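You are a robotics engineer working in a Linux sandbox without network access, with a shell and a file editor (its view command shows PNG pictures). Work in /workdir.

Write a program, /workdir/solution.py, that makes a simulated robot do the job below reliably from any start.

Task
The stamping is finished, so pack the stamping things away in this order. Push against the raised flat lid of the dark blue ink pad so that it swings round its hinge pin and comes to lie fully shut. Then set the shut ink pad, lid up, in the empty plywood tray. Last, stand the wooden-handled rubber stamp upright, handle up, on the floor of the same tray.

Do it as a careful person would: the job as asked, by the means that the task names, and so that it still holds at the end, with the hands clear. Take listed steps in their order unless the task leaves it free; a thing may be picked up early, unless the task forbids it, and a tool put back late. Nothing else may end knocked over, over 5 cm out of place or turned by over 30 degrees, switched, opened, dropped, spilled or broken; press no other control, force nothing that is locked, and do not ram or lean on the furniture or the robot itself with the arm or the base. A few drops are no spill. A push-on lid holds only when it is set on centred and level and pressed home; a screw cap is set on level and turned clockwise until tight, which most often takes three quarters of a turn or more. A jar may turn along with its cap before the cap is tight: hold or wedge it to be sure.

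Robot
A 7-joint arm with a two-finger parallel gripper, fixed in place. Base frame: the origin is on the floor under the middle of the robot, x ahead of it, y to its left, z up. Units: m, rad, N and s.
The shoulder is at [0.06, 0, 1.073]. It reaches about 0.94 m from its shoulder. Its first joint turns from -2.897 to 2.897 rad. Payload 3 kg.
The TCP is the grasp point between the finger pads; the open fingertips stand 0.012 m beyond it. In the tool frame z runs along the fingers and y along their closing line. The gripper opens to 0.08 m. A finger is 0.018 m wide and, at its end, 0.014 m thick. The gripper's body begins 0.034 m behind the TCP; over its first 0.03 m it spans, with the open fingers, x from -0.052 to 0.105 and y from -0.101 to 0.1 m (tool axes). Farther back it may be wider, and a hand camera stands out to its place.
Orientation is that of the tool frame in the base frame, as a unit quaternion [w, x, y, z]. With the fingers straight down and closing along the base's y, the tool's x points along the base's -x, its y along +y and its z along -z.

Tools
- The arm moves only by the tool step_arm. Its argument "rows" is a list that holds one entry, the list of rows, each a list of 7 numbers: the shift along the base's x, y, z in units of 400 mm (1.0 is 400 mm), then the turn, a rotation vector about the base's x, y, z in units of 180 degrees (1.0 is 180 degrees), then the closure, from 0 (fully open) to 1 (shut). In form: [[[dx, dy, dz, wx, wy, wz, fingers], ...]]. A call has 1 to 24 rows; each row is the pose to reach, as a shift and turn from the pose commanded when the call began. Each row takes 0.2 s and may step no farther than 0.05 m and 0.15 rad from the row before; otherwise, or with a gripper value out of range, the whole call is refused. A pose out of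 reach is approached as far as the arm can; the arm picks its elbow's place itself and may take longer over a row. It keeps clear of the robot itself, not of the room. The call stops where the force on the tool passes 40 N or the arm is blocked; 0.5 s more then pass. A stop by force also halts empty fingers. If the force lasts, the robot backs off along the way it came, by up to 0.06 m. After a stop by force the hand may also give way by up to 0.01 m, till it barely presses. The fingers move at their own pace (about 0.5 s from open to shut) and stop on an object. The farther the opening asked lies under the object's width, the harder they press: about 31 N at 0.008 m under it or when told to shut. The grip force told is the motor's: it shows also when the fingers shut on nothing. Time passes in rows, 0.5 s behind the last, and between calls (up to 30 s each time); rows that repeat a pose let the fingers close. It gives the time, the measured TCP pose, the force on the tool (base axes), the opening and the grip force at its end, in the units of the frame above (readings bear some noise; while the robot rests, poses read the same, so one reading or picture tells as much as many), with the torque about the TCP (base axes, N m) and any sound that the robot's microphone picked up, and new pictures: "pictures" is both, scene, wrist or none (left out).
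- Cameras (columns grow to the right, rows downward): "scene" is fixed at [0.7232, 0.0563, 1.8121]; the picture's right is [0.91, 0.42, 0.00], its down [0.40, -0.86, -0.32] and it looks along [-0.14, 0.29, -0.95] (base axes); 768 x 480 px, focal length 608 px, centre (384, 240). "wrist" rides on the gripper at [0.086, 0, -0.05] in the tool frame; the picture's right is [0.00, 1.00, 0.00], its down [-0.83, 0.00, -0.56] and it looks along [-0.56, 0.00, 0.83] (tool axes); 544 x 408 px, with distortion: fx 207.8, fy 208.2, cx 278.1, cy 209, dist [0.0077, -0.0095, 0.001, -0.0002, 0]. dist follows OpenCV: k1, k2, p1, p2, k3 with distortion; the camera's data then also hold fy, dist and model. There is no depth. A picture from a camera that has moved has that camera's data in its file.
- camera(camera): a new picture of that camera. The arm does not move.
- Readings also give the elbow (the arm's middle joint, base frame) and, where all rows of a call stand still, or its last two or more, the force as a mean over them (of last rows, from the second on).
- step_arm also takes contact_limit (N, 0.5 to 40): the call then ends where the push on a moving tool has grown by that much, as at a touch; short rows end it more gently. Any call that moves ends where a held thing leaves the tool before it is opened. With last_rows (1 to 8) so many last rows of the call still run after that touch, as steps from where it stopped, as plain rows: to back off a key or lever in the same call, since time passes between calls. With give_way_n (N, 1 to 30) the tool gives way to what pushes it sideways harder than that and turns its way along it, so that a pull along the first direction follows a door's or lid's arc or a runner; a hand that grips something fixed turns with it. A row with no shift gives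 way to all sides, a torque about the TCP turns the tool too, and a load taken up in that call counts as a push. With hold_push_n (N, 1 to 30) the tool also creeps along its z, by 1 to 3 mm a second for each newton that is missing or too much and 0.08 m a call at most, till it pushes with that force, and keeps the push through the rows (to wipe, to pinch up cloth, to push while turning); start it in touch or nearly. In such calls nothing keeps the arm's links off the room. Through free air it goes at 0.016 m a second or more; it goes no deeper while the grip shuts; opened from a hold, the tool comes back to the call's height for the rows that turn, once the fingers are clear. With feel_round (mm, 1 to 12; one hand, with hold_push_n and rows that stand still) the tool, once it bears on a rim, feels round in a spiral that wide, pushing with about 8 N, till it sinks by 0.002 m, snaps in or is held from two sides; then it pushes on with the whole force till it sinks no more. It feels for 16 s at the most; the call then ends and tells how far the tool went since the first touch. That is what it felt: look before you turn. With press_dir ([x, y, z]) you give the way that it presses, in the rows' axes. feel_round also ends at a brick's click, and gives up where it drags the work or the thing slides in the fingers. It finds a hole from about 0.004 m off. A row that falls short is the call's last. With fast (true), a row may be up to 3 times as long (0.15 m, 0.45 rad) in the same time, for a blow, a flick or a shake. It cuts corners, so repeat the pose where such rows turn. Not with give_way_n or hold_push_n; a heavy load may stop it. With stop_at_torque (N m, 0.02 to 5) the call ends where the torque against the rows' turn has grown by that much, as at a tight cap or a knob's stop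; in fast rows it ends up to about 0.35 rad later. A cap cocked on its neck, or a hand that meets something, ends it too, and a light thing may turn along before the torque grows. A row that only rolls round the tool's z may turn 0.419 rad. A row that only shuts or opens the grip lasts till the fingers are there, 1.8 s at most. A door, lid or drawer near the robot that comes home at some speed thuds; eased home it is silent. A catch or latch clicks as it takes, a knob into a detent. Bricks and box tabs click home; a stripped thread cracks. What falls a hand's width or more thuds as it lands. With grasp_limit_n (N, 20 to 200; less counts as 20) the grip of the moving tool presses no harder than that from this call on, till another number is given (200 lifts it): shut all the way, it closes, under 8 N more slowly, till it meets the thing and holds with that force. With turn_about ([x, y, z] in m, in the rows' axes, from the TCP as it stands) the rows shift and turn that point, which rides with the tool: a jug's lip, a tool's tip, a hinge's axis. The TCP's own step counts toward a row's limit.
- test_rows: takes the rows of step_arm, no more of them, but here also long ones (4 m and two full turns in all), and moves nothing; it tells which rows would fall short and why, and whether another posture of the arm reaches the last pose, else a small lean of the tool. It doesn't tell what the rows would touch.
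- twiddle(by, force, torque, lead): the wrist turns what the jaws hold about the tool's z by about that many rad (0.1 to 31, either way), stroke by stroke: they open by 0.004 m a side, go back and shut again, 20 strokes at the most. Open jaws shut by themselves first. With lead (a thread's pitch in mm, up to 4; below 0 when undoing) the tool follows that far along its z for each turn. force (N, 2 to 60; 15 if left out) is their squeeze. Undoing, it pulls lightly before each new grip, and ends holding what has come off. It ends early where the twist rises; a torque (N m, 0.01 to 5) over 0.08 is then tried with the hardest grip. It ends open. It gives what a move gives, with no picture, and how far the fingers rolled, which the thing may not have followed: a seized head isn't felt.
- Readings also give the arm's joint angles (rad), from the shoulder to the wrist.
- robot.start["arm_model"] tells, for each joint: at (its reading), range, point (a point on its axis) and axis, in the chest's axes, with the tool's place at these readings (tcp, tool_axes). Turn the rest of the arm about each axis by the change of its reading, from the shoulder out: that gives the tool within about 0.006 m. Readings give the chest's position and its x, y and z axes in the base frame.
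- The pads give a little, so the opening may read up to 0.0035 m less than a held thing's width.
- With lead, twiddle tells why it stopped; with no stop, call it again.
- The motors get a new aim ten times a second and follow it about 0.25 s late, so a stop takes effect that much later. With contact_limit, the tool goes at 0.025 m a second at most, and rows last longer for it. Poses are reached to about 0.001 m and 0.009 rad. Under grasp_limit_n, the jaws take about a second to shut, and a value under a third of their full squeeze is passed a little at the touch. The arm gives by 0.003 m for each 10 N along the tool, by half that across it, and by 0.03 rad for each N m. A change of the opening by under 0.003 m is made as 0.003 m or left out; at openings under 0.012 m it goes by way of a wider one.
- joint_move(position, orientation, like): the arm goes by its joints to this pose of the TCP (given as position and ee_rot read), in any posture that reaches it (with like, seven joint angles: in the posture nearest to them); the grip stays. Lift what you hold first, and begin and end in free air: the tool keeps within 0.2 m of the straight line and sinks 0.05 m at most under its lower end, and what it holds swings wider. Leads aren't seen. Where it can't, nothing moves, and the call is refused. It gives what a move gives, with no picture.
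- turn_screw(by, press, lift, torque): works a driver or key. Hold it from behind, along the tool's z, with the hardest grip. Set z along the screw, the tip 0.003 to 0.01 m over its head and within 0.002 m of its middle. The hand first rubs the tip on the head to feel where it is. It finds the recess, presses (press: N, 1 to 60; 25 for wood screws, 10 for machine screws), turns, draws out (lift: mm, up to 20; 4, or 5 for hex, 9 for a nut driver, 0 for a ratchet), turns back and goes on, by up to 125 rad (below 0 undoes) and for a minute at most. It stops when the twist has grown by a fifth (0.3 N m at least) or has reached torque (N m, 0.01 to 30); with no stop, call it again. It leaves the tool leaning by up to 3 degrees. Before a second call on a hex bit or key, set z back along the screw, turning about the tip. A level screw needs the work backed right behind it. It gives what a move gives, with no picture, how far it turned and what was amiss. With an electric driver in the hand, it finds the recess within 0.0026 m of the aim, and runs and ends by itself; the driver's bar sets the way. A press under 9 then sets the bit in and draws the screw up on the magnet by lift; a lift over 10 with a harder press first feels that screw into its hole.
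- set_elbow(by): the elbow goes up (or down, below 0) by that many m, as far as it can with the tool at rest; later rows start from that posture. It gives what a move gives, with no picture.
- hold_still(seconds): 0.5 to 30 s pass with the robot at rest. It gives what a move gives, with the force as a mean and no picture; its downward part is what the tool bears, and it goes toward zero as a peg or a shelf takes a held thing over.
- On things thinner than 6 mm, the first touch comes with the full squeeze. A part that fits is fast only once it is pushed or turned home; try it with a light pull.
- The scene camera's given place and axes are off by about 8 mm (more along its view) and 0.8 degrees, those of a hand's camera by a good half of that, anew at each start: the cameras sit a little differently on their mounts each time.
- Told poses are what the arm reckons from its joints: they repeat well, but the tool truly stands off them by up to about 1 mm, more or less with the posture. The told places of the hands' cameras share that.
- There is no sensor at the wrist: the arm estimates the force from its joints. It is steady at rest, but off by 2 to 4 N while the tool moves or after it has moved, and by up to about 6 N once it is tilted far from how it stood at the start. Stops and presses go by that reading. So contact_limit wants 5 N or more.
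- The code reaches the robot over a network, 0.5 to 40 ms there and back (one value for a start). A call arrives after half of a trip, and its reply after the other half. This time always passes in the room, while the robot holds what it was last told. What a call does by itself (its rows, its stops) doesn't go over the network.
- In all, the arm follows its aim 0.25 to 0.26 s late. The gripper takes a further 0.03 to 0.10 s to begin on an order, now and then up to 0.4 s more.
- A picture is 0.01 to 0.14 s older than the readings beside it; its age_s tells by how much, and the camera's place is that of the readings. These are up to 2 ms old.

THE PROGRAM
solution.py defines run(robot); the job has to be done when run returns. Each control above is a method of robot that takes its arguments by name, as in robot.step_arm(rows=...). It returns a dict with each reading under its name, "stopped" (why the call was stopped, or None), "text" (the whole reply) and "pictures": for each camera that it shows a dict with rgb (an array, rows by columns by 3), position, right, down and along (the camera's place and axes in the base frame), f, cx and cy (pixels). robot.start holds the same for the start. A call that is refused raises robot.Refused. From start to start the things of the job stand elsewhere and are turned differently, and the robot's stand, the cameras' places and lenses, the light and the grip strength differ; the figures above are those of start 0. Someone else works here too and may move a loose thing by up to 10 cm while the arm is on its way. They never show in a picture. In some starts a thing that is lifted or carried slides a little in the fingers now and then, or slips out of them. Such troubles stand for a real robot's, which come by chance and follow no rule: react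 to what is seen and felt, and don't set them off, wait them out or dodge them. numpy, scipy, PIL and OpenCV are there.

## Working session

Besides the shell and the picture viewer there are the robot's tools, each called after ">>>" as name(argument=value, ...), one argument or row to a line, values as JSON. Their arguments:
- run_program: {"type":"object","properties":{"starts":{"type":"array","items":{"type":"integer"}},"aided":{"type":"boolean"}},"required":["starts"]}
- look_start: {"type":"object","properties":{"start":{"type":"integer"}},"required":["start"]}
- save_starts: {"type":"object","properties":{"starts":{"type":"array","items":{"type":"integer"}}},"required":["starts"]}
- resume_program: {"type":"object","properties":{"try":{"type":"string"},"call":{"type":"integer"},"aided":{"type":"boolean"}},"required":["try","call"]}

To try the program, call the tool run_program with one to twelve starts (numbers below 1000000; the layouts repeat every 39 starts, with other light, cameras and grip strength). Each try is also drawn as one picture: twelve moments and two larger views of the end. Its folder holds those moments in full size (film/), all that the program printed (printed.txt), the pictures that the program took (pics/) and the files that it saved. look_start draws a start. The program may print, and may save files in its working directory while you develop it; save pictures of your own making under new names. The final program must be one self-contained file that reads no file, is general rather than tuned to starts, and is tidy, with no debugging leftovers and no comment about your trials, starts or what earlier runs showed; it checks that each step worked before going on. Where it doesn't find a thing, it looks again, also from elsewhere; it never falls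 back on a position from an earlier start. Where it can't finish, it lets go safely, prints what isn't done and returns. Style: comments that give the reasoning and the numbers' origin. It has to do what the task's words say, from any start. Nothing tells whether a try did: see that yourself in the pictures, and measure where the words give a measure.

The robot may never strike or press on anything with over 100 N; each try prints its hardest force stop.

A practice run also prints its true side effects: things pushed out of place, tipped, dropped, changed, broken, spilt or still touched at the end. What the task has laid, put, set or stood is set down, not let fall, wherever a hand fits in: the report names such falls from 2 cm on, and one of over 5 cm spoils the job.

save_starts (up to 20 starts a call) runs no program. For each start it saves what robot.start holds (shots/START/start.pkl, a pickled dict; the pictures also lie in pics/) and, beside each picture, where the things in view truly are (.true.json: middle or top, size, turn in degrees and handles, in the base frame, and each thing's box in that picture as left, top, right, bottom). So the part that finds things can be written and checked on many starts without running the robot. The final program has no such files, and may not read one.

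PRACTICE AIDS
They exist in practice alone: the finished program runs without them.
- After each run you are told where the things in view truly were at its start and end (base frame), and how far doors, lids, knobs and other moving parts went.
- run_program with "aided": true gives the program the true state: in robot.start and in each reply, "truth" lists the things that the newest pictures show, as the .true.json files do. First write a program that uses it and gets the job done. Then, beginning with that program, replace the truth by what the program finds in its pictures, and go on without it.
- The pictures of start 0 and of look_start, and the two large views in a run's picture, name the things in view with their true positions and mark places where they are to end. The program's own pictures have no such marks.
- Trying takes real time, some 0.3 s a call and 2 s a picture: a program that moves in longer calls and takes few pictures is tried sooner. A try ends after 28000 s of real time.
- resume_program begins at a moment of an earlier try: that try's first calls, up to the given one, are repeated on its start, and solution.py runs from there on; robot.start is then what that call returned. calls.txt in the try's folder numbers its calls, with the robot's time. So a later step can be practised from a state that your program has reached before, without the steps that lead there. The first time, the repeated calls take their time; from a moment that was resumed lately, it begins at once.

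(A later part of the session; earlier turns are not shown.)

```bash
cd /workdir && grep -v "  fit " runs/005_start8/log.txt | awk '/pack_pad/{f=1} f' | head -100 | sed 's/stopped in row \([0-9]*\): the force on the tool.*/TOUCH\1/; s/q3,7=//' | cut -c1-140
```

```text
> pack_pad
> take pad
   #35 t61.8 step n9 p[0.8951 0.1953 0.9004] lean24 rho-2.62 0.33,-2.46 F[ 1.5 -2.1  0.4] w0.0800  
  obs#36 pad(0.912 0.200 0.760 y29 t0 l1.0) E[0.8 -0.4 0.0 y-0.8 L-0.0] unsure:
   #37 t63.4 step n3 p[0.8951 0.1953 0.9005] lean24 rho-2.62 0.33,-2.46 F[ 1.5 -2.   0.4] w0.0000  
   #38 t68.1 step n11 p[0.8953 0.195  0.8002] lean24 rho-2.62 0.30,-2.46 F[ 0.3 -0.5  1.6] w0.0000 8 
   #39 t69.6 step n5 p[0.8961 0.1955 0.7932] lean24 rho-2.61 0.28,-2.45 F[ 0.  -2.   6.1] w0.0000 6 
   #40 t74.0 step n19 p[0.7941 0.172  0.7895] lean1 rho-2.62 0.33,-2.46 F[ 2.2 -1.   8.6] w0.0000  
> look pad
   #41 t75.7 step n6 p[0.7919 0.1713 0.8935] lean0 rho-2.62 0.34,-2.49 F[ 2.5 -2.9 -1.7] w0.0000  
   #42 t76.6 step n2 p[0.8089 0.176  0.8997] lean0 rho-2.62 0.33,-2.50 F[ 1.7 -1.7 -0.9] w0.0800  
  obs#43 pad(0.805 0.175 0.760 y29 t0 l1.3) E[1.5 -0.1 0.0 y-1.0 L-0.0] unsure:
> pack_pad
> take pad
   #44 t81.2 step n20 p[0.8059 0.1751 0.9002] lean0 rho-0.27 -0.04,-0.28 F[ 1.5 -0.3 -0.6] w0.0800  
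  obs#45 pad(0.805 0.174 0.760 y29 t0 l0.2) E[0.7 -0.5 0.0 y-0.7 L-0.0] unsure:
   #46 t85.7 step n11 p[0.8058 0.1742 0.808 ] lean0 rho-0.27 -0.03,-0.29 F[ 0.6 -2.1 -0.7] w0.0800 8 
  obs#47 pad(0.805 0.175 0.760 y29 t0 l0.6) E[0.8 -0.2 0.0 y-0.8 L-0.0] unsure:
   #48 t86.9 step n3 p[0.8047 0.1755 0.7958] lean0 rho-0.28 -0.03,-0.30 F[ 2.2 -1.4 -0.8] w0.0800  
   #49 t88.8 step n7 p[0.805  0.174  0.7738] lean0 rho-0.28 -0.03,-0.29 F[ 2.  -0.4  0.9] w0.0800 6 
   #50 t90.1 step n3 p[0.805  0.1741 0.7738] lean0 rho-0.28 -0.03,-0.29 F[2.3 0.1 0.5] w0.0748  
> put_in_tray
   #52 t91.5 step n3 p[0.805  0.1743 0.8099] lean0 rho-0.28 -0.03,-0.29 F[ 0.6 -1.  -1.2] w0.0748  
   #53 t96.2 step n20 p[0.6134 0.4747 0.8099] lean0 rho0.62 -0.08,0.58 F[ 2.  -2.9 -1.6] w0.0748  
   #54 t98.8 step n10 p[0.4769 0.5218 0.8095] lean1 rho0.99 -0.09,0.93 F[ 2.4 -3.  -0.7] w0.0748  
  slid#55 True pad(0.477 0.522 0.796 y-5 t0 l0.0) E[-0.3 -0.3 2.7 y-0.4 L3.5 T3]
! put_in_tray: the pad slid in the fingers, which may have lifted its lid
! pack_pad: the pad slid in the fingers, which may have lifted its lid
> free_hand
> put
   #56 t99.9 step n2 p[0.4771 0.5216 0.8099] lean0 rho0.99 -0.10,0.94 F[ 1.7 -2.9 -0.8] w0.0748  
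   #57 t103.2 step n14 p[0.6605 0.4344 0.8098] lean0 rho0.71 -0.11,0.66 F[ 3.5 -1.5 -1.5] w0.0748  
> set_down
   #58 t104.2 step n2 p[0.6604 0.4342 0.8059] lean0 rho0.71 -0.10,0.66 F[ 2.5 -2.3 -2.8] w0.0748  
   #59 t106.5 step n12 p[0.6609 0.4349 0.778 ] lean0 rho0.71 -0.10,0.67 F[ 2.  -2.1  0.8] w0.0748 6 TOUCH9
   #60 t107.9 step n3 p[0.6608 0.4349 0.778 ] lean0 rho0.71 -0.10,0.67 F[ 2.2 -2.1  0.5] w0.0800  
   #61 t109.0 step n3 p[0.6608 0.4349 0.7779] lean0 rho0.71 -0.10,0.67 F[ 2.1 -2.   0.5] w0.0800  
> look pad
   #62 t110.7 step n6 p[0.6609 0.4353 0.9006] lean0 rho0.71 -0.11,0.68 F[ 2.3 -0.5 -1.3] w0.0800  
   #63 t111.6 step n2 p[0.6601 0.4342 0.8994] lean0 rho0.72 -0.11,0.67 F[ 0.5 -1.8 -1.4] w0.0800  
  obs#64 pad(0.661 0.435 0.760 y-5 t0 l2.8) E[0.4 0.4 0.0 y-0.2 L2.4] unsure:
> shut_lid
   #65 t113.5 step n6 p[0.6597 0.4139 0.8997] lean0 rho0.17 -0.02,0.16 F[ 0.5 -1.5 -0.6] w0.0800  
  obs#66 pad(0.662 0.436 0.760 y-5 t0 l2.8) E[0.6 0.8 0.0 y-0.4 L2.4] unsure:
   #67 t115.3 step n3 p[0.6597 0.414  0.8997] lean0 rho0.17 -0.02,0.16 F[ 0.6 -1.4 -0.6] w0.0000  
   #68 t120.0 step n11 p[0.6594 0.4134 0.8005] lean0 rho0.17 -0.01,0.16 F[ 2.  -1.3  2.3] w0.0000 8 
   #69 t121.1 step n3 p[0.6594 0.4123 0.7915] lean0 rho0.17 -0.01,0.16 F[ 0.1 -0.2  0.5] w0.0000 12 
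   #70 t122.5 step n4 p[0.6602 0.4129 0.7898] lean0 rho0.17 -0.01,0.16 F[ 2.5 -0.9  1. ] w0.0000 8 TOUCH4
> look pad
   #71 t124.2 step n6 p[0.6603 0.4125 0.8995] lean0 rho0.17 -0.01,0.17 F[ 0.7 -1.4 -0.5] w0.0000  
   #72 t125.1 step n2 p[0.6609 0.436  0.9004] lean0 rho0.17 0.00,0.17 F[ 0.9 -2.3 -0.8] w0.0800  
  obs#73 pad(0.662 0.436 0.760 y-6 t0 l-0.2) E[1.2 -0.2 0.0 y-0.5 L-0.0] unsure:
> pack_pad
> take pad
   #74 t127.3 step n6 p[0.6629 0.4358 0.9   ] lean0 rho0.72 -0.09,0.68 F[ 1.1 -1.3 -2.2] w0.0800  
  obs#75 pad(0.662 0.436 0.760 y-6 t0 l0.0) E[1.3 0.1 0.0 y-0.6 L-0.0] unsure:
   #76 t131.7 step n11 p[0.6624 0.4358 0.8078] lean0 rho0.72 -0.08,0.69 F[ 0.6 -4.3 -0.6] w0.0800 8 
  obs#77 pad(0.662 0.437 0.760 y-6 t0 l1.0) E[0.8 0.6 0.0 y-0.6 L-0.0] unsure:
   #78 t132.9 step n3 p[0.6619 0.4366 0.7956] lean0 rho0.72 -0.07,0.68 F[ 0.8 -3.7  0.7] w0.0800  
   #79 t134.8 step n7 p[0.6616 0.4366 0.7738] lean0 rho0.72 -0.07,0.69 F[ 1.  -3.1  0.4] w0.0800 6 
   #80 t136.2 step n3 p[0.6616 0.4364 0.7738] lean0 rho0.72 -0.07,0.69 F[ 1.  -3.1  0.3] w0.0748  
> put_in_tray
   #82 t137.5 step n3 p[0.6614 0.4365 0.8101] lean0 rho0.72 -0.08,0.69 F[ 3.3 -1.3 -0.9] w0.0748  
   #83 t140.6 step n13 p[0.4772 0.5209 0.8099] lean0 rho1.00 -0.05,0.96 F[ 2.1 -3.2 -0.5] w0.0748  
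  slid#84 False pad(0.477 0.521 0.796 y-6 t0 l0.0) E[0.3 0.2 0.1 y-0.7 L0.0]
  obs#85 tray(0.441 0.525 0.760 y174 t0) E[1.2 -1.4 0.0 y-0.6] unsure: pad
> set_down
   #86 t141.6 step n2 p[0.477  0.5207 0.8047] lean0 rho1.00 -0.05,0.97 F[ 0.7 -2.7  0. ] w0.0748  
   #87 t143.9 step n10 p[0.4758 0.521  0.7786] lean0 rho0.99 -0.05,0.97 F[ 1.9 -2.8  2.1] w0.0748 6 TOUCH9
   #88 t145.1 step n3 p[0.4758 0.521  0.7786] lean0 rho0.99 -0.05,0.97 F[ 2.1 -2.5  0.9] w0.0800  
> look pad
   #89 t146.8 step n6 p[0.4762 0.5205 0.8999] lean0 rho0.99 -0.06,0.98 F[ 3.1 -4.2  0.4] w0.0800  
   #90 t147.7 step n2 p[0.4771 0.5216 0.8999] lean0 rho0.99 -0.05,0.96 F[ 2.1 -3.8 -0.4] w0.0800  
  obs#91 pad(0.477 0.521 0.765 y-6 t0 l1.7) E[0.6 0.1 0.0 y-0.9 L-0.0] unsure:
> shut_lid
   #92 t151.1 step n14 p[0.4747 0.4984 0.9004] lean0 rho-0.59 0.23,-0.49 F[ 3.9 -1.3 -1. ] w0.0800  
  obs#93 pad(0.476 0.521 0.765 y-6 t0 l0.5) E[0.4 0.3 0.0 y-0.7 L-0.0] unsure:
   #94 t152.7 step n3 p[0.4747 0.4984 0.9004] lean0 rho-0.59 0.23,-0.49 F[ 3.8 -1.2 -1.1] w0.0000  
   #95 t157.3 step n11 p[0.4738 0.499  0.803 ] lean0 rho-0.59 0.20,-0.46 F[ 2.  -0.9  1.2] w0.0000 8 
   #96 t158.3 step n2 p[0.4742 0.4981 0.7958] lean0 rho-0.59 0.19,-0.45 F[ 2.2 -1.4 -0.8] w0.0000 12 
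   #97 t159.3 step n3 p[0.4746 0.4986 0.7944] lean0 rho-0.59 0.19,-0.46 F[ 0.3 -3.5  3.4] w0.0000 8 TOUCH2
> look pad
   #98 t161.1 step n6 p[0.4743 0.4979 0.9003] lean0 rho-0.59 0.24,-0.49 F[ 0.3 -1.6 -0.2] w0.0000  
   #99 t162.0 step n2 p[0.4767 0.5211 0.8996] lean0 rho-0.60 0.25,-0.49 F[ 0.5 -1.5  0.2] w0.0800  
  obs#100 pad(0.477 0.522 0.765 y-6 t0 l0.9) E[0.3 0.5 0.0 y-0.6 L-0.0] unsure:
> pack_stamp
> take stamp
   #101 t164.8 step n9 p[0.6249 0.2878 0.9001] lean0 rho-0.66 0.12,-0.61 F[ 2.1 -0.3 -2. ] w0.0800  
  obs#102 stamp(0.625 0.288 0.760 y155 t0) E[0.8 -0.2 0.0 y-0.9] unsure:
   #103 t167.6 step n7 p[0.6249 0.2885 0.8493] lean0 rho-0.66 0.12,-0.60 F[ 2.  -0.6  0.6] w0.0800 8 
  obs#104 stamp(0.625 0.288 0.760 y155 t0) E[1.4 -0.2 0.0 y-1.1] unsure:
   #105 t168.8 step n3 p[0.6251 0.2873 0.8359] lean0 rho-0.66 0.11,-0.59 F[ 1.3 -0.2 -0.7] w0.0800  
   #106 t170.7 step n7 p[0.6256 0.2883 0.814 ] lean0 rho-0.66 0.11,-0.59 F[ 1.3 -2.5 -2.2] w0.0800 6 
   #107 t172.3 step n3 p[0.6256 0.2882 0.814 ] lean0 rho-0.66 0.11,-0.59 F[ 0.7 -2.9 -2.5] w0.0240  
> put_in_tray
   #109 t173.8 step n3 p[0.6255 0.2886 0.8501] lean0 rho-0.66 0.12,-0.60 F[ 0.6  0.1 -1.2] w0.0240  
   #110 t175.7 step n20 p[0.5253 0.3624 0.8492] lean0 rho-1.14 0.28,-1.00 F[ 1.6 -2.8 -0.9] w0.0000  stopped in row 8: the held thing left t
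! put_in_tray: the stamp slipped out of the fingers
! pack_stamp: the stamp slipped out of the fingers
> free_hand
```

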